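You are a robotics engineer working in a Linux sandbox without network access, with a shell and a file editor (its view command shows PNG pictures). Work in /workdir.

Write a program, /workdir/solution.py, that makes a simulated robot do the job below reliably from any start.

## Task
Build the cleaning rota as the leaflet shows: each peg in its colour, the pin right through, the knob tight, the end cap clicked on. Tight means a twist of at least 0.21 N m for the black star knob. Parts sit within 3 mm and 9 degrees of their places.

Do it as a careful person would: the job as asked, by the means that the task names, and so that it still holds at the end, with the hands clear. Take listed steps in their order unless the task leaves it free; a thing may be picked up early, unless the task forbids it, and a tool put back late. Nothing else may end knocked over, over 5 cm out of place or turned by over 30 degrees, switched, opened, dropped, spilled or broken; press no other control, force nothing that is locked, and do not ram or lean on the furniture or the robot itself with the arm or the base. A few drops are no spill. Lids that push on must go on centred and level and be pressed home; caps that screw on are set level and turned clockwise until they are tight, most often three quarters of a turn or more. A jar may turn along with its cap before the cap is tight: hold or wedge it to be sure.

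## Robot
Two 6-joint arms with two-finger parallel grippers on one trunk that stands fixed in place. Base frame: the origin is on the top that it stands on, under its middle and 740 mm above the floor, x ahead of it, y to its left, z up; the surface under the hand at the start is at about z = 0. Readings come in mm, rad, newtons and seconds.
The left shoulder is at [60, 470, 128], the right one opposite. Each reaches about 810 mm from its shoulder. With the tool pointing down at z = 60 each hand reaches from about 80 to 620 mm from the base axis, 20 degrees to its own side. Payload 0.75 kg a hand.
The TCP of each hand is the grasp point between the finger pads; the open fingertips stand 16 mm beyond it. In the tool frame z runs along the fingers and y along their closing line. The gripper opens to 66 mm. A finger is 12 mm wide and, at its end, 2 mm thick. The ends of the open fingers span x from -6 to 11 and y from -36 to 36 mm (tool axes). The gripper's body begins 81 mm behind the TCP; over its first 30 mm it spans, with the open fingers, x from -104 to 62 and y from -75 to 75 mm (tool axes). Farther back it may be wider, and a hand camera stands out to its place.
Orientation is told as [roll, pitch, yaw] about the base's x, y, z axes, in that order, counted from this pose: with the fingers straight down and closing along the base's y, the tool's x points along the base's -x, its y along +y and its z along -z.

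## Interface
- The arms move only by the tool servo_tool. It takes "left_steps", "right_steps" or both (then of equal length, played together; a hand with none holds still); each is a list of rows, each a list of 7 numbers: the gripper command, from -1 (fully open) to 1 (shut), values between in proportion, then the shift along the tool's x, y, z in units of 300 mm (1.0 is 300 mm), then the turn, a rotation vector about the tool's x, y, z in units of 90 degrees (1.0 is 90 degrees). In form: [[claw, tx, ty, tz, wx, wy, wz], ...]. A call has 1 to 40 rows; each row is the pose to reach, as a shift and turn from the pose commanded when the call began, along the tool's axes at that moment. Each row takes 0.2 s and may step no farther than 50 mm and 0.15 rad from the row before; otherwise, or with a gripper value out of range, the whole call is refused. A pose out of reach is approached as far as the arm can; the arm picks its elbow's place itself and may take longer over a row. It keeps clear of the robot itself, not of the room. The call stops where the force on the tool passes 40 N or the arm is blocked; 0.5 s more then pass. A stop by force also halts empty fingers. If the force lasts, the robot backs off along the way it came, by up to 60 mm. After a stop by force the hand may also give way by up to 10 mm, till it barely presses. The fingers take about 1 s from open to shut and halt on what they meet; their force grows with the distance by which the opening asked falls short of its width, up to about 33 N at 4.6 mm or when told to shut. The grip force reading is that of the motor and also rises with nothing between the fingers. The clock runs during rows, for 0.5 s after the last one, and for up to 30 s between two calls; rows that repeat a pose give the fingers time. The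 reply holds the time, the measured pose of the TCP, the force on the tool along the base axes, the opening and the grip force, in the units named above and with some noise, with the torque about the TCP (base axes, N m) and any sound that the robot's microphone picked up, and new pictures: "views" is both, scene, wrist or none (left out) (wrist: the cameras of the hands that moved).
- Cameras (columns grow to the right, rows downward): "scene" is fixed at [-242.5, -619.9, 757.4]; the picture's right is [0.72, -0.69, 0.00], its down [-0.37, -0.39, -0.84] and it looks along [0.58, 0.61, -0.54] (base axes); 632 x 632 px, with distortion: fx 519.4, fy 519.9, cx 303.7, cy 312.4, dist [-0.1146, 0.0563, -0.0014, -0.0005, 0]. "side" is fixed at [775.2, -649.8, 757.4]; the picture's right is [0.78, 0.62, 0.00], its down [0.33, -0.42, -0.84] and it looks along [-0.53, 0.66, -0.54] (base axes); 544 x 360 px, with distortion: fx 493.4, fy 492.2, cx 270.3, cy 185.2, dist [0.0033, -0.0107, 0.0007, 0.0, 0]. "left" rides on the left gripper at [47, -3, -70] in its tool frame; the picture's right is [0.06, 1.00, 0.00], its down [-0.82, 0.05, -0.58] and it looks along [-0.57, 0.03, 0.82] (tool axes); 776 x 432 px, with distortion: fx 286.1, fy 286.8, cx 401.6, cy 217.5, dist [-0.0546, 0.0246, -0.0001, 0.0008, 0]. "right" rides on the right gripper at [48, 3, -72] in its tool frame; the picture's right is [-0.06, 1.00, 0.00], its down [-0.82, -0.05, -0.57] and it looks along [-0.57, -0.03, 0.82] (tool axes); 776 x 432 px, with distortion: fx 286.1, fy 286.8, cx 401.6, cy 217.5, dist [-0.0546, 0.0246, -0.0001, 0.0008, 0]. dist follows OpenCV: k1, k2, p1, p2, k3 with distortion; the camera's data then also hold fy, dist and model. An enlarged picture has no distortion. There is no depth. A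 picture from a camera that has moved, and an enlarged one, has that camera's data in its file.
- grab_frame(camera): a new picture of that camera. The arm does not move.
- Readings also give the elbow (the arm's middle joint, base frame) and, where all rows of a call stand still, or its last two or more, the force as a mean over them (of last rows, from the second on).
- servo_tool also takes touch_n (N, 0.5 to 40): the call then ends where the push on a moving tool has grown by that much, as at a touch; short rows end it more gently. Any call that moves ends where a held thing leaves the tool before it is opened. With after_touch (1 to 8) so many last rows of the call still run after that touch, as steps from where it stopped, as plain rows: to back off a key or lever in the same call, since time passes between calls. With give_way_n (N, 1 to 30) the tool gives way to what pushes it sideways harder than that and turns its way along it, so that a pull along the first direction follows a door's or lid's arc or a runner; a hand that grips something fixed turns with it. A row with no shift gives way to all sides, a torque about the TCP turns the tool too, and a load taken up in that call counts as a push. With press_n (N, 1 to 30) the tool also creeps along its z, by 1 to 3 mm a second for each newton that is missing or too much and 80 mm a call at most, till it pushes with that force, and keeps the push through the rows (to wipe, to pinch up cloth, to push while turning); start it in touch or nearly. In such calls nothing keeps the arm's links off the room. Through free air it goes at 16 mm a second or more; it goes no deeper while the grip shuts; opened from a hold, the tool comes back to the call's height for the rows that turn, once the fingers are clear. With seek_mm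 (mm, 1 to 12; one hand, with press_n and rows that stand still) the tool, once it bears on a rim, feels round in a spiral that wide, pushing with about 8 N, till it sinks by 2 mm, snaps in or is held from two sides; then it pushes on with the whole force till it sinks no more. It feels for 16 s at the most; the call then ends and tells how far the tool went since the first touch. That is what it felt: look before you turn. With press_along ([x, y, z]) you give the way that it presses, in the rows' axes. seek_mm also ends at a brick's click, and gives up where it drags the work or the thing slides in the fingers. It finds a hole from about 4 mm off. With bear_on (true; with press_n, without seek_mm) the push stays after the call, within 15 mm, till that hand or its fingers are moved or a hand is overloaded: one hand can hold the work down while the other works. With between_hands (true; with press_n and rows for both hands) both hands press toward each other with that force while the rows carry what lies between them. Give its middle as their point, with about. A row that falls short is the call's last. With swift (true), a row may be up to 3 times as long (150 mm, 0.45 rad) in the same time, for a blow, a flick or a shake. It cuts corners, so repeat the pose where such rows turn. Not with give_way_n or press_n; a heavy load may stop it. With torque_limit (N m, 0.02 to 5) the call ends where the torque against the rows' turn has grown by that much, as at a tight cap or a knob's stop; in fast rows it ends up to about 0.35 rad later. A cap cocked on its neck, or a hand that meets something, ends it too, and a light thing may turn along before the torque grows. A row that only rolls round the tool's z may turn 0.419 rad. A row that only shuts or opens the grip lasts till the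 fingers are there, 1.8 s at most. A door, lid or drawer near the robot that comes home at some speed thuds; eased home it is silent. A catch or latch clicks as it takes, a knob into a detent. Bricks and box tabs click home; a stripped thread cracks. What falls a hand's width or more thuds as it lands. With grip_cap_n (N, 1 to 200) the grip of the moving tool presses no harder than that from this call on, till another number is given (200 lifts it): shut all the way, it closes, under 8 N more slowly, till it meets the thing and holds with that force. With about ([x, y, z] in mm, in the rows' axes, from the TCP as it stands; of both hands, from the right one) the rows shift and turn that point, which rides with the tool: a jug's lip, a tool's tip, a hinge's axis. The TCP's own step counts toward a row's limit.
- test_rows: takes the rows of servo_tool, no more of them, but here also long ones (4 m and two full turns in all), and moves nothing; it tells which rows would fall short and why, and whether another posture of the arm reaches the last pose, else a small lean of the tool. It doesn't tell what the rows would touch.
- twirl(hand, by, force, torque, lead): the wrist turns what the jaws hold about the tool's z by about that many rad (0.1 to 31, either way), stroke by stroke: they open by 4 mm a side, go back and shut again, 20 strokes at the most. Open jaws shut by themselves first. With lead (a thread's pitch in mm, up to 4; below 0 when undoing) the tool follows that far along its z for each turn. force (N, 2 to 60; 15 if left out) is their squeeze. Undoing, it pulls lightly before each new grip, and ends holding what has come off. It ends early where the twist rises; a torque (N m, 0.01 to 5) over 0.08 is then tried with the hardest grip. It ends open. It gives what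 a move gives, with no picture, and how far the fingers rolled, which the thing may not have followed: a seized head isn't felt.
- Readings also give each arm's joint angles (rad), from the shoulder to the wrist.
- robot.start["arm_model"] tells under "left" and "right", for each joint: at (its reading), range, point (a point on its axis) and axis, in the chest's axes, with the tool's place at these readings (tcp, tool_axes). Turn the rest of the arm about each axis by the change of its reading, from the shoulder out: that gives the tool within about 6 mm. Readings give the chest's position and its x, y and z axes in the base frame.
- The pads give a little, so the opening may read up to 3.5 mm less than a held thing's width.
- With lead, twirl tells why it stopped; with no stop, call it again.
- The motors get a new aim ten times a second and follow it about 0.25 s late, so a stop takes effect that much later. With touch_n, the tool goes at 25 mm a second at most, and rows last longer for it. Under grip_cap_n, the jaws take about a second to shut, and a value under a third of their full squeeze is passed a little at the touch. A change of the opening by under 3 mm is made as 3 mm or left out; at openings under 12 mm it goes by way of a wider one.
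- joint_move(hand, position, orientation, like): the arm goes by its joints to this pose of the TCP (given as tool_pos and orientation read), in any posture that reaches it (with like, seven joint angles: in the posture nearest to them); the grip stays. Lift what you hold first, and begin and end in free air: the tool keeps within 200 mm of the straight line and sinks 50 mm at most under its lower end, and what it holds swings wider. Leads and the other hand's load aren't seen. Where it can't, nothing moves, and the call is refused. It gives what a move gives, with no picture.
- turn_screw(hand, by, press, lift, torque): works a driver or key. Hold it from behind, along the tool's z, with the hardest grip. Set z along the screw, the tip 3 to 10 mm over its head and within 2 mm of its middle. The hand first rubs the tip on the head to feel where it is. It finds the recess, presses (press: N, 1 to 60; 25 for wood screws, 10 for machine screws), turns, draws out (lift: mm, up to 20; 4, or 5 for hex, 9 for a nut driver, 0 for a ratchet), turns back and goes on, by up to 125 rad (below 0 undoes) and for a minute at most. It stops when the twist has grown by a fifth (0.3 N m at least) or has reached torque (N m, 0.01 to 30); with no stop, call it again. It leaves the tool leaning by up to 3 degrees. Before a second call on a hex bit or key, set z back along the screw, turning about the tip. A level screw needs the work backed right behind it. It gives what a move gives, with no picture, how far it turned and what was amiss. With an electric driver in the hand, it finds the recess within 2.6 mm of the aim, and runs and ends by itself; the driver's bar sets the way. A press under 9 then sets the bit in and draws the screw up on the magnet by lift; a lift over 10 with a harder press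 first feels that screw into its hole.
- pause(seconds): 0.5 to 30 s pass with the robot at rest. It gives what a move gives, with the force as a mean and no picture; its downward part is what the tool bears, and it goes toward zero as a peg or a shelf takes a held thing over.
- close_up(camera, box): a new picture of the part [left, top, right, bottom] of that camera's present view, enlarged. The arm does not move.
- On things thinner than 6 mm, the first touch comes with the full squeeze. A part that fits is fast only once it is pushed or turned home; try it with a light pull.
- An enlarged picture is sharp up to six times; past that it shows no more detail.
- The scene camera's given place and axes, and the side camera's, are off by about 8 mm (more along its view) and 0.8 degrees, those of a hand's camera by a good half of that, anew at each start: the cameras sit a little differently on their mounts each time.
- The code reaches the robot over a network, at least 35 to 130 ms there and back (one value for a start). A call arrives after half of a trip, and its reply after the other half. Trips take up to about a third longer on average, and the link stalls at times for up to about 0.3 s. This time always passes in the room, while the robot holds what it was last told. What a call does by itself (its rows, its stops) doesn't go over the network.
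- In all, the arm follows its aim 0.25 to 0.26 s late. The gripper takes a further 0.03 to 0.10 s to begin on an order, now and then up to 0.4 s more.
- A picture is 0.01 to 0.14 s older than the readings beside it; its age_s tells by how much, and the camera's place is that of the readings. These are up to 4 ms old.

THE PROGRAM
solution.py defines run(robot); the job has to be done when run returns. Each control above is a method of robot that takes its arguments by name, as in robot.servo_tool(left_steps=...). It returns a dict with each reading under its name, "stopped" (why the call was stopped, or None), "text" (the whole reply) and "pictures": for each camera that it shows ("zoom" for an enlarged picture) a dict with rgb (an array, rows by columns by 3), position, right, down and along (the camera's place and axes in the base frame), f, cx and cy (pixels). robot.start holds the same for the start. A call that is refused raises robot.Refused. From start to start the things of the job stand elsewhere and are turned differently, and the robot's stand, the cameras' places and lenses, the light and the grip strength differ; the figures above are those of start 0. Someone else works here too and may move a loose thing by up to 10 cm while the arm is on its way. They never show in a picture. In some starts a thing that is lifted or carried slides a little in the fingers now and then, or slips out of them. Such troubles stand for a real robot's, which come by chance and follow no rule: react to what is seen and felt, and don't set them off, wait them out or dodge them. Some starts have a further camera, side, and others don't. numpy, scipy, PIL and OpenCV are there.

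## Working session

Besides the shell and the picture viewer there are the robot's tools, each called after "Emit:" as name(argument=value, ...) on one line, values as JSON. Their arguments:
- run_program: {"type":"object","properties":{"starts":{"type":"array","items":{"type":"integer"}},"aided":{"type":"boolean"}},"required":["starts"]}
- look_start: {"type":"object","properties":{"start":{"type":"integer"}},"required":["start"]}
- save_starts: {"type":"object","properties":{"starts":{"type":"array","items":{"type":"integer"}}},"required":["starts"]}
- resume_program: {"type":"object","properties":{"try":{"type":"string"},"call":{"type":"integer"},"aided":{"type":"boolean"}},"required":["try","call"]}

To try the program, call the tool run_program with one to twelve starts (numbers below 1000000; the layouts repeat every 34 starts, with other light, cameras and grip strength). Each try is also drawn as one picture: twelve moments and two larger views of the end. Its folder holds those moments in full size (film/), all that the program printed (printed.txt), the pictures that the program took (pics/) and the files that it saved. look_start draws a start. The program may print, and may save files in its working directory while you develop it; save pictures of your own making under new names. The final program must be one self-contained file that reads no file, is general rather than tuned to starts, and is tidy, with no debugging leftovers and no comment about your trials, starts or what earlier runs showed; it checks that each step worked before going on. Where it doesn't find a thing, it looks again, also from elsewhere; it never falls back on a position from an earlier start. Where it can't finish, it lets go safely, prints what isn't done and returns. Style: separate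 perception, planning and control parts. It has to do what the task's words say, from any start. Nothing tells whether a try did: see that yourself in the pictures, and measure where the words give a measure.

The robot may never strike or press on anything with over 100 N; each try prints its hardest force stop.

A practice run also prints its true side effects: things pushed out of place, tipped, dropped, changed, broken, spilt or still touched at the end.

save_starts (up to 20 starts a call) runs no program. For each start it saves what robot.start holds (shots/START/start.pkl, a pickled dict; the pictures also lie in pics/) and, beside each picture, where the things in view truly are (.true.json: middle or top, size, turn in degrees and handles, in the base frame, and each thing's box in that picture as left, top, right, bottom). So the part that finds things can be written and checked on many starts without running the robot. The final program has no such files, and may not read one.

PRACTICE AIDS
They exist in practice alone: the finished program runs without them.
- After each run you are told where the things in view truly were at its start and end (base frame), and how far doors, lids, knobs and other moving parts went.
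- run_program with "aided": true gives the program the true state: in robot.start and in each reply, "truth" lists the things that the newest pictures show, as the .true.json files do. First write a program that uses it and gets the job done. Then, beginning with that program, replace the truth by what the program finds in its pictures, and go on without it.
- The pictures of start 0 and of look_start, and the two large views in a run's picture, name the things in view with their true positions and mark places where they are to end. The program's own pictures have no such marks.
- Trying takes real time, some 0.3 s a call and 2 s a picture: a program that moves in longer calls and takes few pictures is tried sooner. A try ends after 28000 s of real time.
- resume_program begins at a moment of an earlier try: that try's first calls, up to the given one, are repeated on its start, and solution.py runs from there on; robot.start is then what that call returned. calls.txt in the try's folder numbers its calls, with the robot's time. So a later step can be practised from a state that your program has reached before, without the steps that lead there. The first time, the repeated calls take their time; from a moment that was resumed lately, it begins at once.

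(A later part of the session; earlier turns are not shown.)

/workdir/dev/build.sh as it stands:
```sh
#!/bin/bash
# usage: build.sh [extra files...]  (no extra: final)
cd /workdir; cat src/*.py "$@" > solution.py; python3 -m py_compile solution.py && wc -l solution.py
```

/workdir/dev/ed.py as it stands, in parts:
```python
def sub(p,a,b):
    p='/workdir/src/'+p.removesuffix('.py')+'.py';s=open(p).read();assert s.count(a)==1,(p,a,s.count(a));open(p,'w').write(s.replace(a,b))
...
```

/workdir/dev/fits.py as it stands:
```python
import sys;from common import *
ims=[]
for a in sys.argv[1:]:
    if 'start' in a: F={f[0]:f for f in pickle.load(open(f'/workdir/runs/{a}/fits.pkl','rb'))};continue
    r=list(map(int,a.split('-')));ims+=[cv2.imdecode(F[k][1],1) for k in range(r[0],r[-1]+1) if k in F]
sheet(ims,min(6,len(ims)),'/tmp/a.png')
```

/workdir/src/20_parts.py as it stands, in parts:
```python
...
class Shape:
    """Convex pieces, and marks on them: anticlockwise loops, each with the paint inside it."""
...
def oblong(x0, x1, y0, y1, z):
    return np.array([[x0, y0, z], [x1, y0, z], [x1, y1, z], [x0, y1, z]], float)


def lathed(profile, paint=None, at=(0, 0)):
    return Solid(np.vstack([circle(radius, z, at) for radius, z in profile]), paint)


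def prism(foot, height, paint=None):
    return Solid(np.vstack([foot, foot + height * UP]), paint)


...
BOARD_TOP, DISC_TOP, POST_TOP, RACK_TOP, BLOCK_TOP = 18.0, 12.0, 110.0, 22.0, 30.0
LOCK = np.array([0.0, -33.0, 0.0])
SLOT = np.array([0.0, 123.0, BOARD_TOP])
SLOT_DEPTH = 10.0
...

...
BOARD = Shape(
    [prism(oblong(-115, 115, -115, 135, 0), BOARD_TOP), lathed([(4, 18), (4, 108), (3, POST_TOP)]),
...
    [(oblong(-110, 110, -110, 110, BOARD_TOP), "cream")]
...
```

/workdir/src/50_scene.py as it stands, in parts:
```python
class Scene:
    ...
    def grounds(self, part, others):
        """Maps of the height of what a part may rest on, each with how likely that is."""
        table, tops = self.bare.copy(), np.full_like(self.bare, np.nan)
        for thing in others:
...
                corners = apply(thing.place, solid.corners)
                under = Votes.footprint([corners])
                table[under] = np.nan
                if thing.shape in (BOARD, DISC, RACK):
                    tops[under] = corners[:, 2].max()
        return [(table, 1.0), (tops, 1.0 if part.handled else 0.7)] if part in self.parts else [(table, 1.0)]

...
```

```bash
cd /workdir/dev; cat > e_.py <<'E'
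from ed import *
sub('50_scene','for solid in thing.shape.solids[::3 if thing.shape is BOARD else 9]:','for solid in thing.shape.solids[:1] + [RIDGE] * (thing.shape is BOARD):')
sub('20_parts','''BOARD = Shape(
    [prism(oblong(-115, 115, -115, 135, 0), BOARD_TOP), lathed([(4, 18), (4, 108), (3, POST_TOP)]),
     lathed([(8.5, 18), (8.5, 25)], "red", LOCK), prism(oblong(-55, 55, -7.2, 7.2, 0) + SLOT, SLOT_DEPTH)],''','''RIDGE = prism(oblong(-55, 55, -7.2, 7.2, 0) + SLOT, SLOT_DEPTH)
BOARD = Shape(
    [prism(oblong(-115, 115, -115, 135, 0), BOARD_TOP), lathed([(4, 18), (4, 108), (3, POST_TOP)]),
     lathed([(8.5, 18), (8.5, 25)], "red", LOCK), RIDGE],''')
E
python3 e_.py; cd ..; bash dev/build.sh dev/trace.py dev/xlib.py; grep -n "def track_height" -A8 src/50_scene.py; grep -n "jolted" src/*.py; grep -n "is_vacant" src/*.py; cat src/60_plan.py
```

```text
2263 solution.py
344:    def track_height(self, view):
345-        """Corrects its place if it has clearly sunk between the pads."""
346-        still, sunk = (Fit(self.shape, view.tool @ self.place, [view], [0, 0, spread, 0, 0, 0], lenient=True)
347-                       .search(40).refine() for spread in (0, 3))
348-        if sunk.score > still.score + 0.15:
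349-            TRACE("  SUNK", still, sunk, 3 * sunk.twist[2])  # DEV
350-            self.place = inverse(view.tool) @ sunk.place
src/25_kit.py:50:        """Whether it goes in too deep to be jolted out again."""
src/50_scene.py:312:    last_view, jolted = None, False
src/50_scene.py:330:            ways = [[0, 0, 0, 0, 2.5, 0]] + [[0, 0, 3, 0, 0, 0]] * (not self.jolted)
src/80_build.py:98:            raise Setback("it is not in its place, or has jolted others out of theirs")
src/80_build.py:297:                balks, self.load.jolted = balks + 1, True
src/50_scene.py:133:        if wrong := wrong and is_vacant(new, self.things(peg)):
src/50_scene.py:183:                      if is_vacant(Thing(part.shape, place), others) and not self.is_decoy(part, place)]
src/50_scene.py:213:            if part.place is None and fit.score > least and (home or is_vacant(fit, self.things())):
src/50_scene.py:297:def is_vacant(thing, others):

# ======================================================================================
# Planning
# ======================================================================================

@functools.cache
def gripper_balls():
    """Balls that cover the shut gripper: x, y, z, radius, and the side that they open to."""
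    balls = [(-55, 0, -112, 24, 0), (-84, 0, -108, 26, 0), (47, 0, -76, 19, 0), (33, 0, -92, 18, 0)]
    balls += [(x, y, -88, 17, 0) for x in (-21, -4, 12) for y in np.linspace(-66, 66, 9)]
    for piece, spacing in zip(finger_pieces(0), [3, 6, 9, 10, 10, 10] * 2):
        balls += [(*point, (spacing - 3) / 3, np.sign(point[1])) for point in Solid(piece).skin(spacing)]
    return np.array(balls)


class Body:
    """An arm with its fingers at some opening, and what it holds, among obstacles."""

    def __init__(self, hand, opening, obstacles, load=None):
        self.hand, self.obstacles, balls = hand, obstacles, gripper_balls()
        self.centres = balls[:, :3] + np.outer(balls[:, 4], [0, opening / 2, 0])
        self.radii = balls[:, 3]
        if load is not None:
            skin = apply(load.place, load.shape.skin)
            self.centres, self.radii = np.vstack([self.centres, skin]), np.r_[self.radii, np.zeros(len(skin))]

    def reaches(self, angles):
        chain = self.hand.chain
        return (((angles > chain.low + 0.08) & (angles < chain.high - 0.08)).all(-1)
                & (abs(angles[..., 3]) < 2.0) & (angles[..., 4] > 0.3) & (chain.stretch(angles) < 0.99))

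    def gap(self, angles, limit=20.0):
        """For each set of joint angles, the least gap to any obstacle, and the least to the table."""
        chain = self.hand.chain
        elbow, wrist, _, _ = chain.skeleton(angles + self.hand.offset)
        tool = self.hand.tool(angles)
        links = [np.linspace(*ends, 6, axis=1) for ends in (((chain.shoulder + elbow) / 2, elbow), (elbow, wrist),
                                                            (wrist, tool[:, :3, 3] - 135 * tool[:, :3, 2]))]
        centres = np.hstack([self.centres @ tool[:, :3, :3].transpose(0, 2, 1) + tool[:, None, :3, 3], *links])
        radii = np.r_[self.radii, np.full(18, 52)]
        gaps = [(clearance(self.obstacles, centres[:, some], limit + radii[some].max()) - radii[some]).min(1)
                for some in (radii < 5, radii >= 5)]
        return np.minimum(*gaps), (centres[..., 2] - radii).min(1)

    def strain(self, angles):
        """How awkward each posture is."""
        return (0.1 * (angles[..., 3] / 1.2) ** 2 + 0.1 * (angles[..., 5] / 2.2) ** 4 + 0.03 / angles[..., 4] ** 2
                + 0.3 * ((self.hand.chain.stretch(angles) - 0.9).clip(0) / 0.07) ** 2)

    def rate(self, tools, rise, floor=0.0, care=0.0):
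        """The cost of working at each pose and coming to it from above; infinite where that fails.
        Careful work needs an upright hand and a well bent arm, since these move most exactly."""
        costs, angles = np.full(tools.shape[:-2], np.inf), self.hand.solve(tools)
        raised = self.hand.solve(shifted(tools, rise * UP))
        lean = angle_of(-tools[..., 2, 2])
        slant = angle_of(tools[..., 2, :3] @ unit(self.hand.mount[:3, 3] - PAD))
        able = self.reaches(angles) & self.reaches(raised) & (abs(raised - angles) < 1).all(-1) & (lean < 1.1)
        lowest = (tools[able][:, 2, :3] @ self.centres.T + tools[able][:, 2, 3:] - self.radii).min(1)
        able[able] = lowest > floor + 0.2
        if able.any():
            gap = self.gap(angles[able], 12.0)[0]
            costs[able] = (self.strain(angles[able]) + 0.5 * lean[able] ** 2 + 2 * (slant[able] - 0.7).clip(0) ** 2
                           + np.where(gap > 0.3, 3 / (1 + gap.clip(0)) ** 1.5, np.inf))
            stretch = self.hand.chain.stretch(angles[able])
            costs[able] += care * (4 * lean[able] ** 2 + 2 * ((stretch - 0.79).clip(0) / 0.06) ** 2)
        return costs

    def ladder(self, angles):
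        """Postures that lead from this one upward, and then inward to a tucked one."""
        chain, rungs = self.hand.chain, [angles]
        tool = chain.forward(angles)
        inward = unit((chain.shoulder - tool[:3, 3]) * [1, 1, 0]) * (chain.stretch(angles) > 0.6)
        for rise, retreat in ((25, 0), (60, 0), (100, 25), (160, 70)):
            rung = chain.solve(shifted(tool, rise * UP + retreat * inward))
            if self.reaches(rung) and abs(rung - rungs[-1]).max() < 1:
                rungs.append(rung)
        return rungs + [np.r_[np.clip(angles[0], -1.1, 1.1), -0.25, 1.8, 0, 1.6, angles[5]]]

    def route(self, start, goal):
        """The cheapest joint waypoints from one posture to another, or None if all are blocked."""
        def cost(a, b, pace, least):
            far = length(np.subtract(*self.hand.chain.forward([a, b])[:, :3, 3])) + 60 * length(b - a)
            gap = np.minimum(*self.gap(np.linspace(a, b, int(far / pace) + 3)[1:], 30.0))
            return far * (1 + 0.03 * ((30 - gap).clip(0) ** 2).mean()) + 1e6 * (gap.min() < least)

        if not np.isfinite(goal).all():
            return None
        ups, downs = self.ladder(start), self.ladder(goal)
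        climbs = [np.cumsum([0] + [cost(a, b, 14, least - 2) for a, b in zip(rungs, rungs[1:])])
                  for rungs, least in ((ups, min(np.min(self.gap(start[None])), 0)), (downs, 0))]
        best, route, margin = 1e6, None, np.clip(self.gap(np.array([start, goal]))[0].min() - 1, 0.5, 4)
        for i, j in sorted(np.ndindex(len(ups), len(downs)), key=sum):
            total = climbs[0][i] + climbs[1][j]
            if total < best and (total := total + cost(ups[i], downs[j], 20, margin)) < best:
                best, route = total, ups[1:i + 1] + downs[j::-1]
        return route


PITCHES = [0, 180, *np.outer([15, 28, 37, 45, 53, 70, 87, 105, 120, 130, 137, 143, 162], [1, -1]).flat]
FINGER_ROOM = 9.0
CRAMPED = 6.0, 7.5, (0, 1.5, 3)     # finger room, step and backs of the grips on a part that is hard to get at


@dataclasses.dataclass
class Transfer:
    """One arm takes a part with a grip and brings it to a rest, or else to its place on the board."""
    hand: HandModel
    grip: np.ndarray
    width: float
    opening: float
    rest: np.ndarray
    cost: float         # of the whole way to the board
    risk: float         # the share of it that comes from taking the part


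class Grips:
    """Poses of the tool in a part's frame, each drawn back from its full depth by one of some distances.
    Those in a column differ only by the part's symmetry. A pinch, given as a spot and the angle by which
    the closing line slopes, takes the place of the part's proper hold."""

    def __init__(self, part, hands, obstacles, room=FINGER_ROOM, step=15, backs=(0,), pinch=None):
        self.part, self.room, self.stride = part, room, round(15 / step)
        pitch, self.backs = np.array([(np.radians(angle), back) for angle in PITCHES for back in backs
                                      if pinch or abs(angle) <= part.pitch]).T
        spots, slope = pinch or (part.hold + np.outer(5 * (abs(np.cos(pitch)) + abs(np.sin(pitch))), UP), 0)
        upright = rot(2, np.radians(part.yaws or np.arange(0, 360, step)))[:, None] @ TOOL_DOWN
        turns = upright @ rot(0, slope) @ rot(1, pitch)
        pads = spots + part.lead * upright[..., 0] - self.backs[:, None] * turns[..., 2]
        self.poses = pose(pads - turns @ PAD, turns)
        if part.yaws:
            self.poses, self.backs = self.poses.reshape(1, -1, 4, 4), np.tile(self.backs, len(part.yaws))
        self.bodies = [Body(hand, part.width + room, obstacles) for hand in hands]

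    def rate(self, place, rise=45, stride=1, **options):
        tools = levelled(self.part, place) @ self.poses[::stride]
        return np.array([body.rate(tools, rise, **options) for body in self.bodies]) + 0.2 * self.backs

    def placing(self, place, **options):
        """The cost of holding the part at a place, for each hand and column."""
        return self.rate(place, stride=self.stride, **options).min(1)

    def taking(self):
        """The cost of each grip where the part is. After setbacks, chance lets other grips have a turn."""
        part = self.part
        costs = self.rate(part.place, floor=min(part.shape.lowest(part.place), 1.5))
        return costs + 0.2 * part.setbacks * np.random.default_rng(part.setbacks).random(costs.shape)

    def cheapest(self, ways):
        """The best transfer, given the further costs of going to each rest."""
        part, costs = self.part, np.array([self.taking + cost[:, None] for cost, _ in ways])
        way, hand, row, column = np.unravel_index(costs.argmin(), costs.shape)
        grip = inverse(part.place) @ levelled(part, part.place) @ self.poses[row, column]
        return Transfer(self.bodies[hand].hand, grip, part.width, part.width + self.room, ways[way][1], costs.min(),
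                        self.taking[hand, row, column] if np.isfinite(costs.min()) else np.inf)


def levelled(part, place):
    """The same place of a round part, spun so that its x axis is level."""
    if part.yaws or abs(place[2, 2]) > 0.98:
        return place
    across = unit(np.cross(UP, place[:3, 2]))
    return pose(place[:3, 3], np.c_[across, np.cross(place[:3, 2], across), place[:3, 2]])


def free_spots(radius, hands, obstacles):
    """Roomy spots on the table: one near each arm, and some that both can reach."""
    spots = np.mgrid[40:480:15, -200:620:15, 12:13].reshape(3, -1).T.astype(float)
    room = clearance(obstacles, spots, 90.0)
    far = [abs(length((spots - hand.chain.shoulder)[:, :2]) - 380) for hand in hands]
    chosen = []
    for reach in (*far, *[np.max(far, 0)] * 4):
        merit = room - 0.5 * (reach - 120).clip(0) - 1e3 * (room < radius + 5)
        for spot in chosen:
            merit -= 1e3 * (length(spots - spot) < 70)
        if merit.max() > -200:
            chosen.append(spots[merit.argmax()] * [1, 1, 0])
    return chosen


def rests(part, hands, obstacles):
    """Free places on the table where a part can be put down to be taken anew."""
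    postures = [posture for tilt, posture in zip(part.tilts, part.postures)
                if tilt in (0, part.pitch) or 80 < tilt <= part.pitch - 45]
    return [pose(spot, rot(2, yaw)) @ posture
            for spot in free_spots(part.shape.radius, hands, obstacles) for posture in postures
            for yaw in np.radians(np.arange(0, 360, 360 if posture[2, 2] > 0.9 and not part.yaws else 30))]


def rests_as_held(load, hands, obstacles):
    """Places on the table where a load can be let go from a hand that points straight down."""
    posture = pose(rotation=TOOL_DOWN) @ load.place
    lowest = min(load.shape.lowest(posture), -FINGER_END[2] - 1)
    return [pose(spot - lowest * UP) @ posture for spot in free_spots(load.shape.radius, hands, obstacles)]


def first_move(grips, goal, places):
    """The first transfer of the cheapest way to bring a part to its goal, by way of three rests at most."""
    part = grips.part
    fitting = np.mean([grips.placing(goal @ pose(part.drop * UP, rot(1, dive)), rise=part.entry - part.drop + 25,
                                     care=part.care) for dive in {-part.dive, part.dive}], 0)
    # Seen much from the side, a part is hard to centre. Seen from straight behind, a head hides how its stem points.
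    slant = angle_of(grips.poses[0, :, 2, :3] @ unit(grips.bodies[0].hand.mount[:3, 3] - PAD))
    fitting += 6 * (slant.clip(0.55, 0.9) - 0.55) ** 2
    if part.is_peg or part.shape is PIN:
        fitting += 0.5 * np.exp(-(slant / 0.22) ** 2)
    ways = [(fitting, None)]
    if places and grips.cheapest(ways).cost > 1.3:
        resting = np.array([grips.placing(place) for place in places])
        onward, hops = 1 + (resting + fitting).min((1, 2)), 1 + (resting[:, None] + resting).min((2, 3))
        for _ in range(2):
            onward = np.minimum(onward, (hops + onward).min(1))
        ways += zip(resting + onward[:, None, None], places)
    return grips.cheapest(ways)


def makeshift_moves(part, hands, obstacles, places):
    """Transfers that only bring a round, lying part into the open: it is pinched across
    its foot, from end to end, or slantwise across its head."""
    places = [place for place in places if abs(place[2, 2]) < 0.2]
    if part.yaws or abs(part.place[2, 2]) > 0.5 or not places:
        return
    foot, head = (part.shape.solids[k].corners for k in (0, -1))
    slant = np.arctan2(*np.ptp(head, axis=0)[[2, 0]])
    for corners, slope in ((foot, 0), (part.shape.corners, np.pi / 2), (head, slant), (head, -slant)):
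        pinched = dataclasses.replace(part, width=np.ptp(corners @ rot(0, slope)[:, 1]))
        grips = Grips(pinched, hands, [*obstacles, part], *CRAMPED, ((corners.min(0) + corners.max(0)) / 2, slope))
        if np.isfinite(grips.taking).any():
            yield grips.cheapest([(grips.placing(place), place) for place in places[:24]])


def plan_transfer(part, goal, hands, obstacles):
    """Tries roomy, deep grips first. Tight, shallow or makeshift ones are for a part that is hard to get at."""
    places = rests(part, hands, obstacles)
    best = first_move(Grips(part, hands, obstacles), goal, places)
    if best.cost > 5:
        cramped = first_move(Grips(part, hands, obstacles, *CRAMPED), goal, places)
        best = cramped if cramped.cost + 0.5 < best.cost else best
    if best.risk > 2.8:
        safer = [move for move in makeshift_moves(part, hands, obstacles, places) if move.risk + 1 < best.risk]
        best = min(safer, key=lambda move: move.cost, default=best)
    return best if np.isfinite(best.cost) else None


def handiest(part, held, places, body, drop, rise):
    """Of some places for a held part, and their equals by its symmetry, the one that suits the arm best."""
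    spins = pose(rotation=rot(2, np.radians(np.arange(0, 360, 360 if part.yaws else 7.5))))
    places = (np.reshape(places, (-1, 1, 4, 4)) @ spins).reshape(-1, 4, 4)
    costs = body.rate(shifted(places, (drop + 2) * UP) @ inverse(held), rise - drop, care=part.care * (drop > 0))
    return places[costs.argmin()] if np.isfinite(costs).any() else None


def above(hand, spot, roll):
    """The posture with the tool pointing straight down at a spot, and its last joint at an angle."""
    return np.r_[hand.solve(pose(spot, TOOL_DOWN))[:5], roll]


# Postures from which the hands' cameras cover the table with much overlap: bearing from the shoulder,
# distance, lean outward, lean sideways and roll of the tool (degrees and mm).
STATIONS = {
    "left": [(30, 250, 0, 0, 70), (45, 200, -15, 0, 0), (25, 360, 5, 0, 0), (15, 380, 15, 15, -70),
             (0, 300, -10, -15, 0), (-15, 390, 15, 0, 0), (-20, 240, 0, 0, -80), (-50, 200, -20, 0, 0),
             (-40, 400, 0, -15, 80), (-45, 500, 25, 0, 0), (-55, 340, -10, 15, 0), (-60, 470, 15, 0, 0),
             (-65, 430, 0, 0, -70), (-85, 300, -15, 0, 0), (-80, 420, 0, 0, 70)],
    "right": [(20, 380, 15, 0, 0), (30, 260, 0, 0, 70), (45, 220, -15, 0, 0), (42, 480, 25, 0, 0),
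              (45, 400, 0, 15, -70), (55, 360, -10, -15, 0), (65, 430, 0, 0, 70), (80, 300, -15, 0, 0),
              (81, 400, 0, 0, -70)]}
PARKED = np.array([0, -0.3, 1.75, 0, 1.7, 0])
ROLL_REACH = 3.5 * LOBE
# Along the tool's x and y: by how much a load looks nearer to the camera than it is,
# and where to try in turn if it does not go in. The camera is least sure along x.
PARALLAX = np.array([0.2, 0])
SEARCH = np.array([(0, 0), (0.5, 0), (-0.7, 0), (1.5, 0), (0, 1), (0, -1), (-1.7, 0), (2.5, 0),
                   (1.3, 1), (1.3, -1), (-1.3, 1), (-1.3, -1), (0, 0), (0, 0)])
PRESS_SPOTS = [(0, 0), (0, 0), (0, 2), (0, -2), (2.5, 0), (-2.5, 0)]
GIVE_UP = 5
ROUNDS = 16
ROUNDS = 7  # DEV


def station(chain, bearing, distance, *turns):
    bearing, lean, sideways, roll = np.radians([bearing, *turns])
    return chain.solve(pose(chain.shoulder * [1, 1, 0] + rot(2, bearing) @ [distance, 0, 255],
                            rot(2, bearing) @ rot(1, -lean) @ rot(0, sideways) @ rot(2, roll) @ TOOL_DOWN))
```

```bash
cd /workdir; cp -r src /tmp/src049; df -h /workdir | tail -1; free -m | head -2
```

```text
/dev/vda        252G  6.1G   76G   8% /
               total        used        free      shared  buff/cache   available
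Mem:            3984         339        3675          13         186        3645
```

Emit:
run_program(starts=[204,210,213,214,216,225,228], aided=true)

```text
start 204: the program ran to its end; ended at 1308 s after 854 calls; force stops 0; side effects: none; picture: runs/049_start204/film.png
truly, at the start (base frame, mm): rota board middle [328.0, 367.0, 55.0], turned -89.0 degrees; flat spacer middle [160.0, -46.0, 4.0], turned -175.0 degrees; rota disc middle [236.0, 622.0, 14.0], turned -61.0 degrees; red room peg middle [321.0, 72.0, 26.0], turned -90.0 degrees; orange room peg middle [369.0, 118.0, 26.0], turned -90.0 degrees; yellow room peg middle [321.0, 164.0, 26.0], turned -90.0 degrees; green room peg middle [333.0, -40.0, 20.0], turned 119.0 degrees; blue room peg middle [369.0, 72.0, 26.0], turned -90.0 degrees; purple room peg middle [267.0, 210.0, 20.0], turned 39.0 degrees; black room peg middle [320.0, 207.0, 20.0], turned 96.0 degrees; white room peg middle [369.0, 26.0, 26.0], turned -90.0 degrees; red pointer middle [430.0, 675.0, 4.0], turned -118.0 degrees; lock pin middle [415.0, -35.0, 7.0], turned 80.0 degrees; tall collar middle [251.0, 167.0, 10.0], turned -4.0 degrees; title plate middle [430.0, 124.0, 31.0], turned -90.0 degrees; black star knob middle [226.0, 53.0, 8.0], turned 11.0 degrees
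truly, at the end (base frame, mm): rota board middle [326.0, 368.0, 55.0], turned -89.0 degrees; flat spacer middle [316.0, 368.0, 22.0], turned -105.0 degrees; rota disc middle [316.0, 368.0, 40.0], turned -89.0 degrees; red room peg middle [370.0, 347.0, 41.0], turned -80.0 degrees; orange room peg middle [339.0, 316.0, 41.0], turned -55.0 degrees; yellow room peg middle [295.0, 315.0, 41.0], turned -112.0 degrees; green room peg middle [264.0, 345.0, 41.0], turned -177.0 degrees; blue room peg middle [263.0, 389.0, 41.0], turned -97.0 degrees; purple room peg middle [293.0, 421.0, 41.0], turned 49.0 degrees; black room peg middle [337.0, 421.0, 41.0], turned 166.0 degrees; white room peg middle [369.0, 391.0, 41.0], turned -89.0 degrees; red pointer middle [291.0, 368.0, 58.0], turned -90.0 degrees; lock pin middle [283.0, 368.0, 48.0], turned -118.0 degrees; tall collar middle [316.0, 368.0, 72.0], turned 55.0 degrees; title plate middle [438.0, 370.0, 41.0], turned -89.0 degrees; black star knob middle [316.0, 368.0, 89.0], turned 77.0 degrees
cap: it is not where it was
The rota is built.

start 210: the program ran to its end; ended at 1759 s after 1063 calls; force stops 0; side effects: none; picture: runs/049_start210/film.png
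truly, at the start (base frame, mm): rota board middle [345.0, 102.0, 55.0], turned -91.0 degrees; flat spacer middle [186.0, -177.0, 4.0], turned 112.0 degrees; rota disc middle [325.0, 419.0, 14.0], turned -116.0 degrees; red room peg middle [321.0, -178.0, 26.0], turned -90.0 degrees; orange room peg middle [369.0, -132.0, 26.0], turned -90.0 degrees; yellow room peg middle [335.0, -41.0, 20.0], turned 2.0 degrees; green room peg middle [293.0, -302.0, 20.0], turned 1.0 degrees; blue room peg middle [369.0, -178.0, 26.0], turned -90.0 degrees; purple room peg middle [172.0, -116.0, 20.0], turned -22.0 degrees; black room peg middle [369.0, -86.0, 26.0], turned -90.0 degrees; white room peg middle [420.0, -319.0, 20.0], turned 141.0 degrees; red pointer middle [500.0, 389.0, 4.0], turned 75.0 degrees; lock pin middle [553.0, -243.0, 7.0], turned 154.0 degrees; tall collar middle [493.0, -94.0, 10.0], turned -72.0 degrees; title plate middle [439.0, -92.0, 31.0], turned -97.0 degrees; black star knob middle [146.0, -301.0, 8.0], turned -65.0 degrees
truly, at the end (base frame, mm): rota board middle [345.0, 103.0, 55.0], turned -91.0 degrees; flat spacer middle [334.0, 103.0, 22.0], turned -148.0 degrees; rota disc middle [335.0, 103.0, 40.0], turned -91.0 degrees; red room peg middle [389.0, 80.0, 41.0], turned -163.0 degrees; orange room peg middle [357.0, 50.0, 41.0], turned 130.0 degrees; yellow room peg middle [312.0, 50.0, 41.0], turned 110.0 degrees; green room peg middle [282.0, 81.0, 41.0], turned -20.0 degrees; blue room peg middle [282.0, 126.0, 41.0], turned -25.0 degrees; purple room peg middle [313.0, 156.0, 41.0], turned -62.0 degrees; black room peg middle [358.0, 156.0, 41.0], turned -49.0 degrees; white room peg middle [389.0, 124.0, 41.0], turned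 -82.0 degrees; red pointer middle [310.0, 104.0, 58.0], turned -94.0 degrees; lock pin middle [302.0, 104.0, 48.0], turned 153.0 degrees; tall collar middle [335.0, 102.0, 72.0], turned 44.0 degrees; title plate middle [458.0, 100.0, 41.0], turned -91.0 degrees; black star knob middle [335.0, 103.0, 89.0], turned 121.0 degrees
green peg: it is not where it was
The rota is built.

start 213: the program ran to its end; ended at 1596 s after 1035 calls; force stops 0; side effects: none; picture: runs/049_start213/film.png
truly, at the start (base frame, mm): rota board middle [320.0, 139.0, 55.0], turned -90.0 degrees; flat spacer middle [56.0, -147.0, 4.0], turned -39.0 degrees; rota disc middle [347.0, 356.0, 14.0], turned -2.0 degrees; red room peg middle [327.0, -129.0, 26.0], turned -93.0 degrees; orange room peg middle [377.0, -85.0, 26.0], turned -93.0 degrees; yellow room peg middle [161.0, -7.0, 20.0], turned 96.0 degrees; green room peg middle [215.0, -225.0, 20.0], turned 25.0 degrees; blue room peg middle [375.0, -131.0, 26.0], turned -93.0 degrees; purple room peg middle [330.0, -83.0, 26.0], turned -93.0 degrees; black room peg middle [380.0, -39.0, 26.0], turned -93.0 degrees; white room peg middle [373.0, -177.0, 26.0], turned -93.0 degrees; red pointer middle [375.0, 494.0, 4.0], turned -156.0 degrees; lock pin middle [354.0, -226.0, 7.0], turned -91.0 degrees; tall collar middle [527.0, -262.0, 10.0], turned -36.0 degrees; title plate middle [454.0, -66.0, 31.0], turned -82.0 degrees; black star knob middle [118.0, -114.0, 8.0], turned 13.0 degrees
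truly, at the end (base frame, mm): rota board middle [317.0, 141.0, 55.0], turned -90.0 degrees; flat spacer middle [307.0, 141.0, 22.0], turned -55.0 degrees; rota disc middle [308.0, 142.0, 40.0], turned -91.0 degrees; red room peg middle [361.0, 119.0, 41.0], turned -81.0 degrees; orange room peg middle [329.0, 88.0, 41.0], turned 69.0 degrees; yellow room peg middle [285.0, 88.0, 41.0], turned -127.0 degrees; green room peg middle [254.0, 121.0, 41.0], turned -99.0 degrees; blue room peg middle [255.0, 165.0, 41.0], turned -113.0 degrees; purple room peg middle [286.0, 195.0, 41.0], turned -121.0 degrees; black room peg middle [331.0, 195.0, 41.0], turned -125.0 degrees; white room peg middle [361.0, 163.0, 41.0], turned -139.0 degrees; red pointer middle [283.0, 141.0, 58.0], turned -91.0 degrees; lock pin middle [274.0, 141.0, 48.0], turned 145.0 degrees; tall collar middle [308.0, 141.0, 72.0], turned 146.0 degrees; title plate middle [430.0, 141.0, 41.0], turned -90.0 degrees; black star knob middle [307.0, 141.0, 89.0], turned -34.0 degrees
yellow peg: it is not where it was
The rota is built.

start 214: the program ran to its end; ended at 1398 s after 941 calls; force stops 0; side effects: none; picture: runs/049_start214/film.png
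truly, at the start (base frame, mm): rota board middle [364.0, 153.0, 55.0], turned -85.0 degrees; flat spacer middle [161.0, 64.0, 4.0], turned 152.0 degrees; rota disc middle [284.0, 433.0, 14.0], turned 142.0 degrees; red room peg middle [321.0, -128.0, 26.0], turned -90.0 degrees; orange room peg middle [369.0, -82.0, 26.0], turned -90.0 degrees; yellow room peg middle [245.0, -24.0, 20.0], turned 158.0 degrees; green room peg middle [447.0, -235.0, 20.0], turned -87.0 degrees; blue room peg middle [369.0, -128.0, 26.0], turned -90.0 degrees; purple room peg middle [260.0, -81.0, 20.0], turned -88.0 degrees; black room peg middle [353.0, 8.0, 10.0], turned -156.0 degrees; white room peg middle [282.0, -249.0, 20.0], turned -163.0 degrees; red pointer middle [470.0, 454.0, 4.0], turned -88.0 degrees; lock pin middle [528.0, -208.0, 7.0], turned 152.0 degrees; tall collar middle [180.0, -25.0, 10.0], turned -72.0 degrees; title plate middle [451.0, -51.0, 31.0], turned -81.0 degrees; black star knob middle [124.0, -222.0, 8.0], turned -50.0 degrees
truly, at the end (base frame, mm): rota board middle [359.0, 157.0, 55.0], turned -87.0 degrees; flat spacer middle [350.0, 156.0, 22.0], turned -160.0 degrees; rota disc middle [350.0, 156.0, 40.0], turned -86.0 degrees; red room peg middle [405.0, 137.0, 41.0], turned 85.0 degrees; orange room peg middle [376.0, 104.0, 41.0], turned -3.0 degrees; yellow room peg middle [332.0, 101.0, 41.0], turned -85.0 degrees; green room peg middle [299.0, 131.0, 41.0], turned -124.0 degrees; blue room peg middle [296.0, 175.0, 41.0], turned -34.0 degrees; purple room peg middle [325.0, 208.0, 41.0], turned -114.0 degrees; black room peg middle [370.0, 211.0, 41.0], turned -34.0 degrees; white room peg middle [402.0, 182.0, 41.0], turned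 -102.0 degrees; red pointer middle [325.0, 155.0, 58.0], turned -87.0 degrees; lock pin middle [317.0, 154.0, 48.0], turned 126.0 degrees; tall collar middle [350.0, 156.0, 72.0], turned 33.0 degrees; title plate middle [473.0, 163.0, 41.0], turned -87.0 degrees; black star knob middle [349.0, 156.0, 89.0], turned -103.0 degrees
The rota is built.

start 216: the program ran to its end; ended at 1357 s after 914 calls; force stops 0; side effects: none; picture: runs/049_start216/film.png
truly, at the start (base frame, mm): rota board middle [361.0, 151.0, 55.0], turned -90.0 degrees; flat spacer middle [479.0, -283.0, 4.0], turned 89.0 degrees; rota disc middle [305.0, 441.0, 14.0], turned 102.0 degrees; red room peg middle [321.0, -128.0, 26.0], turned -90.0 degrees; orange room peg middle [369.0, -82.0, 26.0], turned -90.0 degrees; yellow room peg middle [272.0, -36.0, 20.0], turned 86.0 degrees; green room peg middle [209.0, -239.0, 20.0], turned -14.0 degrees; blue room peg middle [369.0, -128.0, 26.0], turned -90.0 degrees; purple room peg middle [207.0, 0.0, 20.0], turned -49.0 degrees; black room peg middle [359.0, 7.0, 20.0], turned -81.0 degrees; white room peg middle [358.0, -224.0, 10.0], turned -10.0 degrees; red pointer middle [435.0, 374.0, 4.0], turned 161.0 degrees; lock pin middle [540.0, -153.0, 7.0], turned 10.0 degrees; tall collar middle [85.0, -35.0, 10.0], turned 61.0 degrees; title plate middle [469.0, -71.0, 31.0], turned -96.0 degrees; black star knob middle [216.0, -160.0, 8.0], turned -42.0 degrees
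truly, at the end (base frame, mm): rota board middle [360.0, 152.0, 55.0], turned -90.0 degrees; flat spacer middle [349.0, 153.0, 22.0], turned -156.0 degrees; rota disc middle [349.0, 153.0, 40.0], turned -90.0 degrees; red room peg middle [402.0, 131.0, 41.0], turned -61.0 degrees; orange room peg middle [371.0, 100.0, 41.0], turned -35.0 degrees; yellow room peg middle [328.0, 100.0, 41.0], turned 128.0 degrees; green room peg middle [296.0, 130.0, 41.0], turned -26.0 degrees; blue room peg middle [296.0, 175.0, 41.0], turned -44.0 degrees; purple room peg middle [327.0, 206.0, 41.0], turned -48.0 degrees; black room peg middle [371.0, 206.0, 41.0], turned -68.0 degrees; white room peg middle [402.0, 175.0, 41.0], turned -56.0 degrees; red pointer middle [325.0, 152.0, 58.0], turned -90.0 degrees; lock pin middle [316.0, 152.0, 48.0], turned 147.0 degrees; tall collar middle [350.0, 152.0, 72.0], turned 123.0 degrees; title plate middle [473.0, 154.0, 41.0], turned -90.0 degrees; black star knob middle [350.0, 152.0, 89.0], turned -147.0 degrees
The rota is built.

start 225: the program ran to its end; ended at 1158 s after 845 calls; force stops 0; side effects: none; picture: runs/049_start225/film.png
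truly, at the start (base frame, mm): rota board middle [299.0, 366.0, 55.0], turned -91.0 degrees; flat spacer middle [186.0, 115.0, 4.0], turned 128.0 degrees; rota disc middle [217.0, 667.0, 14.0], turned 44.0 degrees; red room peg middle [321.0, 72.0, 26.0], turned -90.0 degrees; orange room peg middle [369.0, 118.0, 26.0], turned -90.0 degrees; yellow room peg middle [321.0, 164.0, 26.0], turned -90.0 degrees; green room peg middle [251.0, -26.0, 20.0], turned 177.0 degrees; blue room peg middle [369.0, 72.0, 26.0], turned -90.0 degrees; purple room peg middle [321.0, 118.0, 26.0], turned -90.0 degrees; black room peg middle [382.0, 220.0, 20.0], turned 171.0 degrees; white room peg middle [351.0, -68.0, 20.0], turned 82.0 degrees; red pointer middle [570.0, 682.0, 4.0], turned 0.0 degrees; lock pin middle [494.0, -70.0, 7.0], turned 33.0 degrees; tall collar middle [254.0, 39.0, 10.0], turned -30.0 degrees; title plate middle [492.0, 129.0, 31.0], turned -81.0 degrees; black star knob middle [249.0, 155.0, 8.0], turned -129.0 degrees
truly, at the end (base frame, mm): rota board middle [297.0, 367.0, 55.0], turned -91.0 degrees; flat spacer middle [287.0, 367.0, 22.0], turned 158.0 degrees; rota disc middle [288.0, 368.0, 40.0], turned -92.0 degrees; red room peg middle [340.0, 344.0, 41.0], turned -76.0 degrees; orange room peg middle [309.0, 314.0, 41.0], turned -106.0 degrees; yellow room peg middle [263.0, 315.0, 41.0], turned -57.0 degrees; green room peg middle [233.0, 348.0, 41.0], turned 131.0 degrees; blue room peg middle [235.0, 391.0, 41.0], turned -95.0 degrees; purple room peg middle [267.0, 422.0, 41.0], turned -77.0 degrees; black room peg middle [312.0, 420.0, 41.0], turned -76.0 degrees; white room peg middle [341.0, 389.0, 41.0], turned 80.0 degrees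; red pointer middle [263.0, 368.0, 58.0], turned -92.0 degrees; lock pin middle [254.0, 368.0, 48.0], turned -102.0 degrees; tall collar middle [288.0, 367.0, 72.0], turned 48.0 degrees; title plate middle [410.0, 365.0, 41.0], turned -91.0 degrees; black star knob middle [287.0, 367.0, 89.0], turned -79.0 degrees
The rota is built.

start 228: the program ran to its end; ended at 1125 s after 846 calls; force stops 0; side effects: none; picture: runs/049_start228/film.png
truly, at the start (base frame, mm): rota board middle [328.0, 356.0, 55.0], turned -93.0 degrees; flat spacer middle [162.0, 164.0, 4.0], turned -154.0 degrees; rota disc middle [193.0, 648.0, 14.0], turned -72.0 degrees; red room peg middle [224.0, 147.0, 20.0], turned 9.0 degrees; orange room peg middle [369.0, 118.0, 26.0], turned -90.0 degrees; yellow room peg middle [317.0, 205.0, 20.0], turned 104.0 degrees; green room peg middle [347.0, -25.0, 20.0], turned -65.0 degrees; blue room peg middle [369.0, 72.0, 26.0], turned -90.0 degrees; purple room peg middle [321.0, 118.0, 26.0], turned -90.0 degrees; black room peg middle [369.0, 164.0, 26.0], turned -90.0 degrees; white room peg middle [369.0, 26.0, 26.0], turned -90.0 degrees; red pointer middle [369.0, 606.0, 4.0], turned -155.0 degrees; lock pin middle [551.0, 131.0, 7.0], turned 72.0 degrees; tall collar middle [172.0, 105.0, 10.0], turned 123.0 degrees; title plate middle [437.0, 149.0, 31.0], turned -99.0 degrees; black star knob middle [204.0, -33.0, 8.0], turned -97.0 degrees
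truly, at the end (base frame, mm): rota board middle [326.0, 357.0, 55.0], turned -93.0 degrees; flat spacer middle [316.0, 358.0, 22.0], turned -134.0 degrees; rota disc middle [316.0, 358.0, 40.0], turned -93.0 degrees; red room peg middle [367.0, 333.0, 41.0], turned 27.0 degrees; orange room peg middle [335.0, 303.0, 41.0], turned -60.0 degrees; yellow room peg middle [291.0, 306.0, 41.0], turned 124.0 degrees; green room peg middle [261.0, 339.0, 41.0], turned -74.0 degrees; blue room peg middle [264.0, 382.0, 41.0], turned -97.0 degrees; purple room peg middle [297.0, 412.0, 41.0], turned -62.0 degrees; black room peg middle [341.0, 409.0, 41.0], turned -11.0 degrees; white room peg middle [370.0, 377.0, 41.0], turned -6.0 degrees; red pointer middle [291.0, 359.0, 58.0], turned -94.0 degrees; lock pin middle [283.0, 359.0, 48.0], turned -116.0 degrees; tall collar middle [316.0, 357.0, 72.0], turned -152.0 degrees; title plate middle [504.0, 349.0, 3.0], turned -95.0 degrees; black star knob middle [316.0, 358.0, 89.0], turned -92.0 degrees
The rota is built.
```

```bash
cd /workdir; awk '/PLATE/{f=1} f' runs/049_start228/trace.txt | cut -c1-230 | head -70; cd dev; python3 ev.py 049_start228 | tail -12 | cut -c1-250
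```

```text
743 PLATE left 0.0 0.2  t985 cpu58
745   track plate  #322 s0.75 v0.82 [-0.7 -0.2 -0.2 0 0 -0.1]
750   shut 4.8 [0.4 0.1 -0.6] [0.0 0.4 0.5]
752   held #323 s0.46 v0.65 [0 -0.7 0 -1.1 0 0.2] SLID #324 s0.52 v0.66 [0.0 0 4.0 0 0 0]
754   held #325 s0.40 v0.66 [0.0 0.3 0 0.5 0 0.3] SLID #326 s0.53 v0.65 [0.0 0 10.2 0 0 0]
757   held #327 s0.56 v0.68 [0.0 0 0 -0.7 0 -0.9] or #328 s0.56 v0.68 [0 0 0 0 0.1 0]
757   track board  #329 s0.66 v0.10 [-0.1 0.2 0 0 0 -0.1]
758   down 27 0.71 -0.33 0.17 5.1
759   down 24 1.52 -0.16 1.13 2.8
760   down 21 -0.82 0.30 -0.78 4.3
762   held #330 s0.60 v0.69 [0.0 -0.1 0 1.3 0 -0.2] or #331 s0.61 v0.68 [0 0 0.2 0 0 0]
762   track board  #332 s0.66 v0.10 [0.1 0.2 0 0 0 0.2]
763   down 18.5 -1.04 0.42 0.05 1.3
764   down 16.8 -0.00 0.07 0.50 1.0
765   down 14 -0.89 0.14 -0.23 2.2
766   down 12 -1.28 0.90 -1.22 6.9
767   down 9.5 -1.05 5.75 -1.53 8.3
768   down 5.2 -0.11 5.88 -4.28 10.9
768 BALK
771   held #333 s0.51 v0.61 [0 0.1 0 0.4 0 0.4] SLID #334 s0.66 v0.61 [0.0 0 0 0 4.3 0]
774   held #335 s0.60 v0.59 [0.0 0.2 0 0.7 0 0.7] or #336 s0.61 v0.59 [0.0 0 0 0 0.1 0]
774   track board  #337 s0.68 v0.10 [0.2 -0.1 0 0 0 -0.1]
775   down 27 1.27 0.01 0.70 3.5
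776   down 24 -0.45 -0.07 -0.63 3.5
777   down 21 -0.13 -0.16 0.05 4.3
779   held #338 s0.56 v0.59 [0 -0.1 0 1.2 0 0.1] or #339 s0.58 v0.59 [0 0 0 0 0.1 0]
779   track board  #340 s0.69 v0.10 [-0.3 0 0 0 0 -0.1]
780   down 18.5 -0.11 -0.15 2.13 -0.9
781   down 16.8 -0.21 0.18 0.49 0.5
782   down 14 -0.16 0.02 0.48 1.5
783   down 12 -0.93 0.25 -0.81 6.7
784   down 9.5 -0.67 5.41 -1.85 8.1
785   down 5.2 -1.29 5.80 -3.83 13.0
785 BALK
788   held #341 s0.51 v0.58 [0 0.1 0 1.1 0 0.3] or #342 s0.55 v0.58 [0.0 0 0 0 4.1 0]
788   track board  #343 s0.68 v0.10 [0 0 0 0 0 0.1]
789   down 27 0.48 -0.09 1.72 1.2
790   down 24 0.48 -0.16 0.39 2.7
791   down 21 -0.06 -0.42 -0.03 3.3
793   held #344 s0.57 v0.58 [0 -0.1 0 1.4 0 -0.2] or #345 s0.58 v0.57 [0 0 0 0 -0.8 0]
793   track board  #346 s0.68 v0.09 [-0.1 0 0 0 0 -0.1]
794   down 18.5 0.57 0.43 1.30 -1.3
795   down 16.8 0.03 0.59 0.30 0.0
796   down 14 0.47 -0.24 0.55 0.7
797   down 12 0.06 -0.21 0.79 1.2
798   down 9.5 -0.00 3.21 -0.80 6.5
799   down 5.2 -1.42 2.90 -3.51 13.0
799 BALK
802   held #347 s0.55 v0.59 [0.0 -0.1 0 1.3 0 0] or #348 s0.60 v0.59 [0.0 0 0 0 3.4 0]
802   track board  #349 s0.69 v0.10 [0.1 0.1 0 0 0 0.1]
803   down 27 0.46 -0.80 0.89 2.2
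804   down 24 -0.43 0.29 -0.44 4.0
805   down 21 0.45 -0.01 -0.06 4.4
807   held #350 s0.51 v0.59 [0.0 0 0 1.5 0 -0.1] SLID #351 s0.57 v0.59 [0 0 0 0 3.4 0]
810   held #352 s0.49 v0.60 [0.0 -0.2 0 2.1 0 0] or #353 s0.49 v0.60 [0.0 0 0 0 0.1 0]
810   track board  #354 s0.70 v0.10 [0.2 -0.2 0 0 0 0]
811   down 27 0.95 0.98 1.70 0.0
812   down 24 0.21 -0.61 0.70 0.9
813   down 21 0.45 -1.57 0.75 2.6
815   held #355 s0.47 v0.60 [0.0 0 0 1.8 0 -0.2] or #356 s0.47 v0.60 [0 0 0 0 0.1 0]
815   track board  #357 s0.69 v0.10 [-0.2 0.1 0 0 0 0]
816   down 18.5 0.02 -0.49 1.29 -0.9
817   down 16.8 -0.27 -0.55 0.32 0.3
818   down 14 0.56 -0.41 1.21 1.3
819   down 12 -0.18 -0.39 -0.11 4.8
820   down 9.5 -0.87 -0.53 1.25 3.2
821   down 5.2 -0.57 -1.00 0.03 3.9
822   down 1.0 -1.19 -0.03 0.72 -1.0
825   track plate  #358 s0.18 v0.28 [-0.2 -0.2 -0.2 0.9 -0.5 -0.1]
834   track board  #359 s0.73 v1.11 [0.4 0 -0.3 0 0 0]
== 049_start228
50 spacer L0 di po | 153 pin L-105> | 171 pin L53 wh gr re bl bl ye or pu co | 578 knob L0 T T T | 700 cap L0 snap | 743 plate L0 B768 B785 B799
846 END cpu 64 mem 372
```

View /workdir/runs/049_start228/film.png

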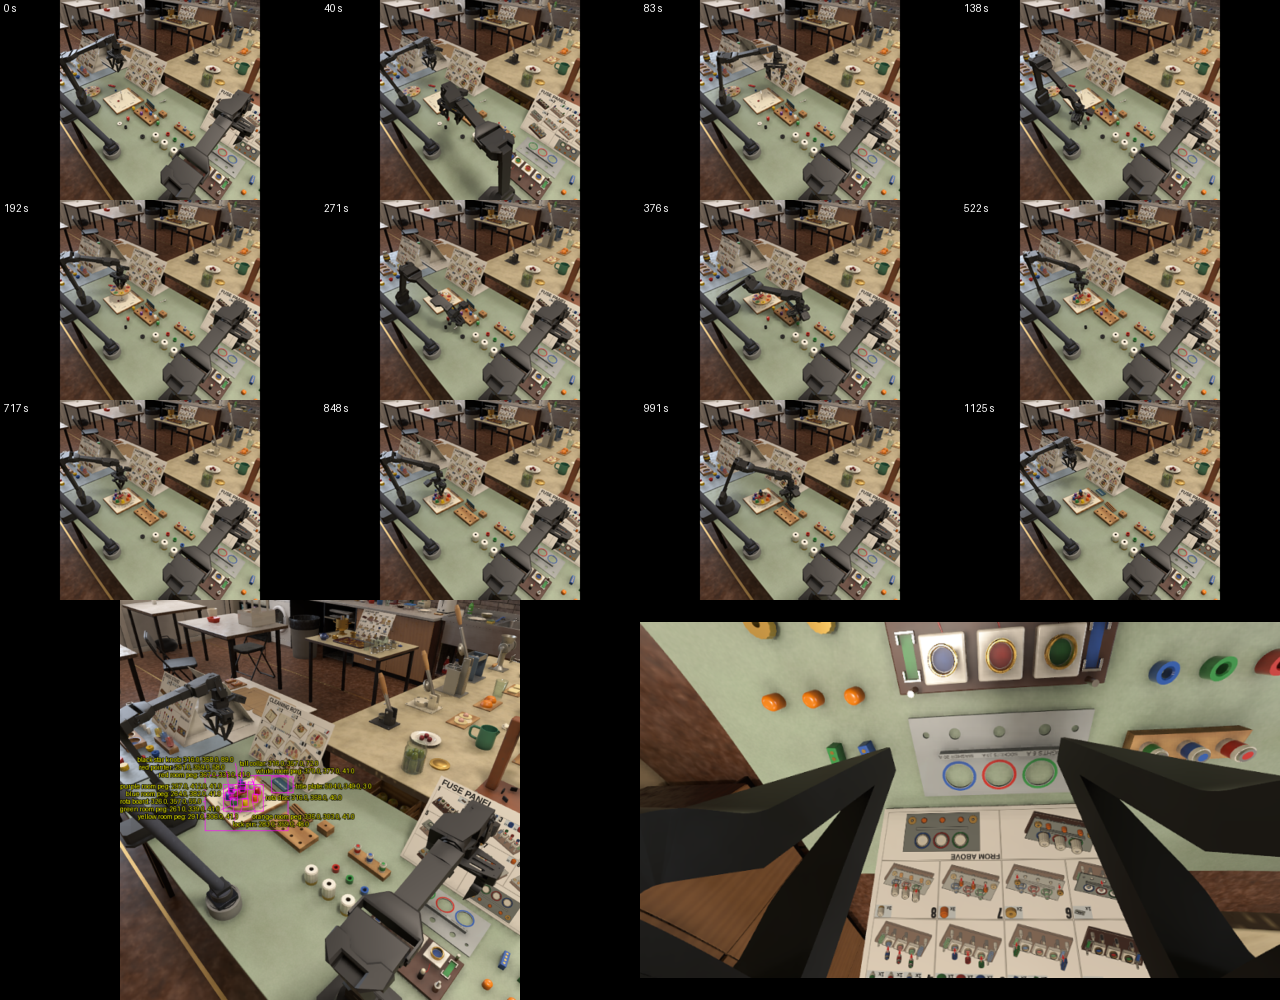

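```bash
cd /workdir/dev; cat t147.py; python3 t147.py 049_start228 | cut -c1-220 | head -40; tail -22 ../runs/049_start228/trace.txt | cut -c1-150; python3 fits.py 049_start228 323-334
```

```text
from lib import *
for a in sys.argv[1:]:
    run,_,rng=a.partition(':');P=Past(run);lo,hi=map(int,(rng or '0-9999').split('-'));print('==',a);first=None
    for t in P.T:
        n=int(t[0])
        if t[1]=='PLATE': first=None;print(' '.join(t[:4]))
        S=P.S.get(n)
        if not S or not S['load'] or S['load'][0]!='plate' : continue
        if first is None: first=next(P.S[k]['load'][1] for k in range(n-3,n+1) if k in P.S and P.S[k]['load'])
        if not lo<=n<=hi: continue
        if t[1]=='held' and 'SLID' in t: print(' SLID',end='')
        if t[1]=='BALK': print(' B',end='')
        if t[1]!='down' or t[2] not in os.environ.get('H','16.8').split(): continue
        r=P.L[n][2];T={x['name']:x for x in r.get('truth',[])};h=('left','right')[S['arm']];H=P.H[h]
        if 'title plate' not in T: continue
        tool=H.tool(H.chain.read(r[h+'_joint angles'],r[h+'_tool_pos'],r[h+'_orientation']));B=T['rota board'];p=T['title plate'];e=np.sign(S['load'][1][0,0])
        true=(rot(2,-np.radians(B['yaw']))@(np.array(p['centre'])-B['centre'])+[0,-113,14])*[e,1,1];o=[]
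        for ld in (S['load'][1],first):
            rel=inverse(S['parts']['board']['place'])@tool@ld;bel=(apply(rel,PLATE.middle)-[0,123,40.5])*[e,1,1]
            o.append('%5.1f %4.1f %4.1f t%4.1f'%(*bel,np.degrees(-e*rel[2,0])))
        print('\n',n,t[2].rjust(4),'bel',o[0],'| first',o[1],'| true %5.1f %4.1f %4.1f t%d'%(*true,p['tilt']),end='')
    print()
== 049_start228
743 PLATE left 0.0
 SLID SLID
 764 16.8 bel  -0.2  0.2 16.2 t 5.5 | first   1.1  0.7 30.3 t 5.5 | true   0.9  0.1 17.0 t6 B SLID
 781 16.8 bel  -0.3  1.0 16.2 t 5.6 | first   0.6  1.7 31.4 t 9.9 | true   1.0  2.1 17.0 t6 B
 795 16.8 bel  -0.7 -0.3 16.4 t 5.5 | first   0.1  0.8 31.6 t 9.8 | true   2.0  1.1 17.0 t4 B SLID
 817 16.8 bel   0.5  2.1 16.4 t 5.6 | first   1.0  4.1 32.6 t13.2 | true   1.3  7.1 18.0 t12
834   track collar  #372 s0.00 v0.00 [0.0 0 0 0 0 0]
834   track knob  #373 s0.61 v2.06 [0.2 0.1 1.0 0.1 0.1 0]
834   track cap  #374 s0.85 v2.21 [-0.1 -0.1 -2.0 -0.7 -1.1 0.1]
834   track plate  #375 s0.28 v0.73 [-0.4 0.4 0.7 -0.8 0.2 -1.5]
844   track board  #376 s0.73 v1.15 [0.0 0 0.1 0 0 0]
844   track spacer  #377 s0.00 v0.00 [0.0 0 0 0 0 0]
844   track disc  #378 s0.77 v1.71 [0 0 0 0 0 0]
844   track pointer  #379 s0.80 v1.28 [0.1 0 -0.2 -0.5 0.5 -0.1]
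844   track pin  #380 s0.67 v1.53 [-0.2 -0.1 0.1 -0.2 0.3 -0.3]
844   track red peg  #381 s0.60 v1.73 [0.1 -0.2 0.3 -0.1 -0.3 -0.4]
844   track orange peg  #382 s0.53 v1.41 [-0.1 0 0.2 0.2 0.1 0]
844   track yellow peg  #383 s0.63 v1.48 [0 -0.2 0.1 -0.4 0 0.4]
844   track green peg  #384 s0.59 v1.69 [0.2 0.3 -0.1 0.4 -0.2 0.1]
844   track blue peg  #385 s0.57 v1.39 [-0.1 0.3 0.5 0 0.5 0.1]
844   track purple peg  #386 s0.59 v1.70 [0.2 0.2 0.1 0.3 -0.2 0.2]
844   track black peg  #387 s0.53 v1.42 [0.5 -0.2 0.5 -0.1 -0.5 0]
844   track white peg  #388 s0.49 v1.43 [0.2 0 0.1 0.1 -0.2 -0.4]
844   track collar  #389 s0.00 v0.00 [0.0 0 0 0 0 0]
844   track knob  #390 s0.57 v2.22 [0.1 -0.1 0.2 -0.2 -0.1 0]
844   track cap  #391 s0.84 v2.22 [0.1 0 0.5 0 0.6 -0.2]
844   track plate  #392 s0.27 v0.77 [-0.3 0 -1.3 0.4 -0.2 -0.2]
846 END cpu 64 mem 372
```

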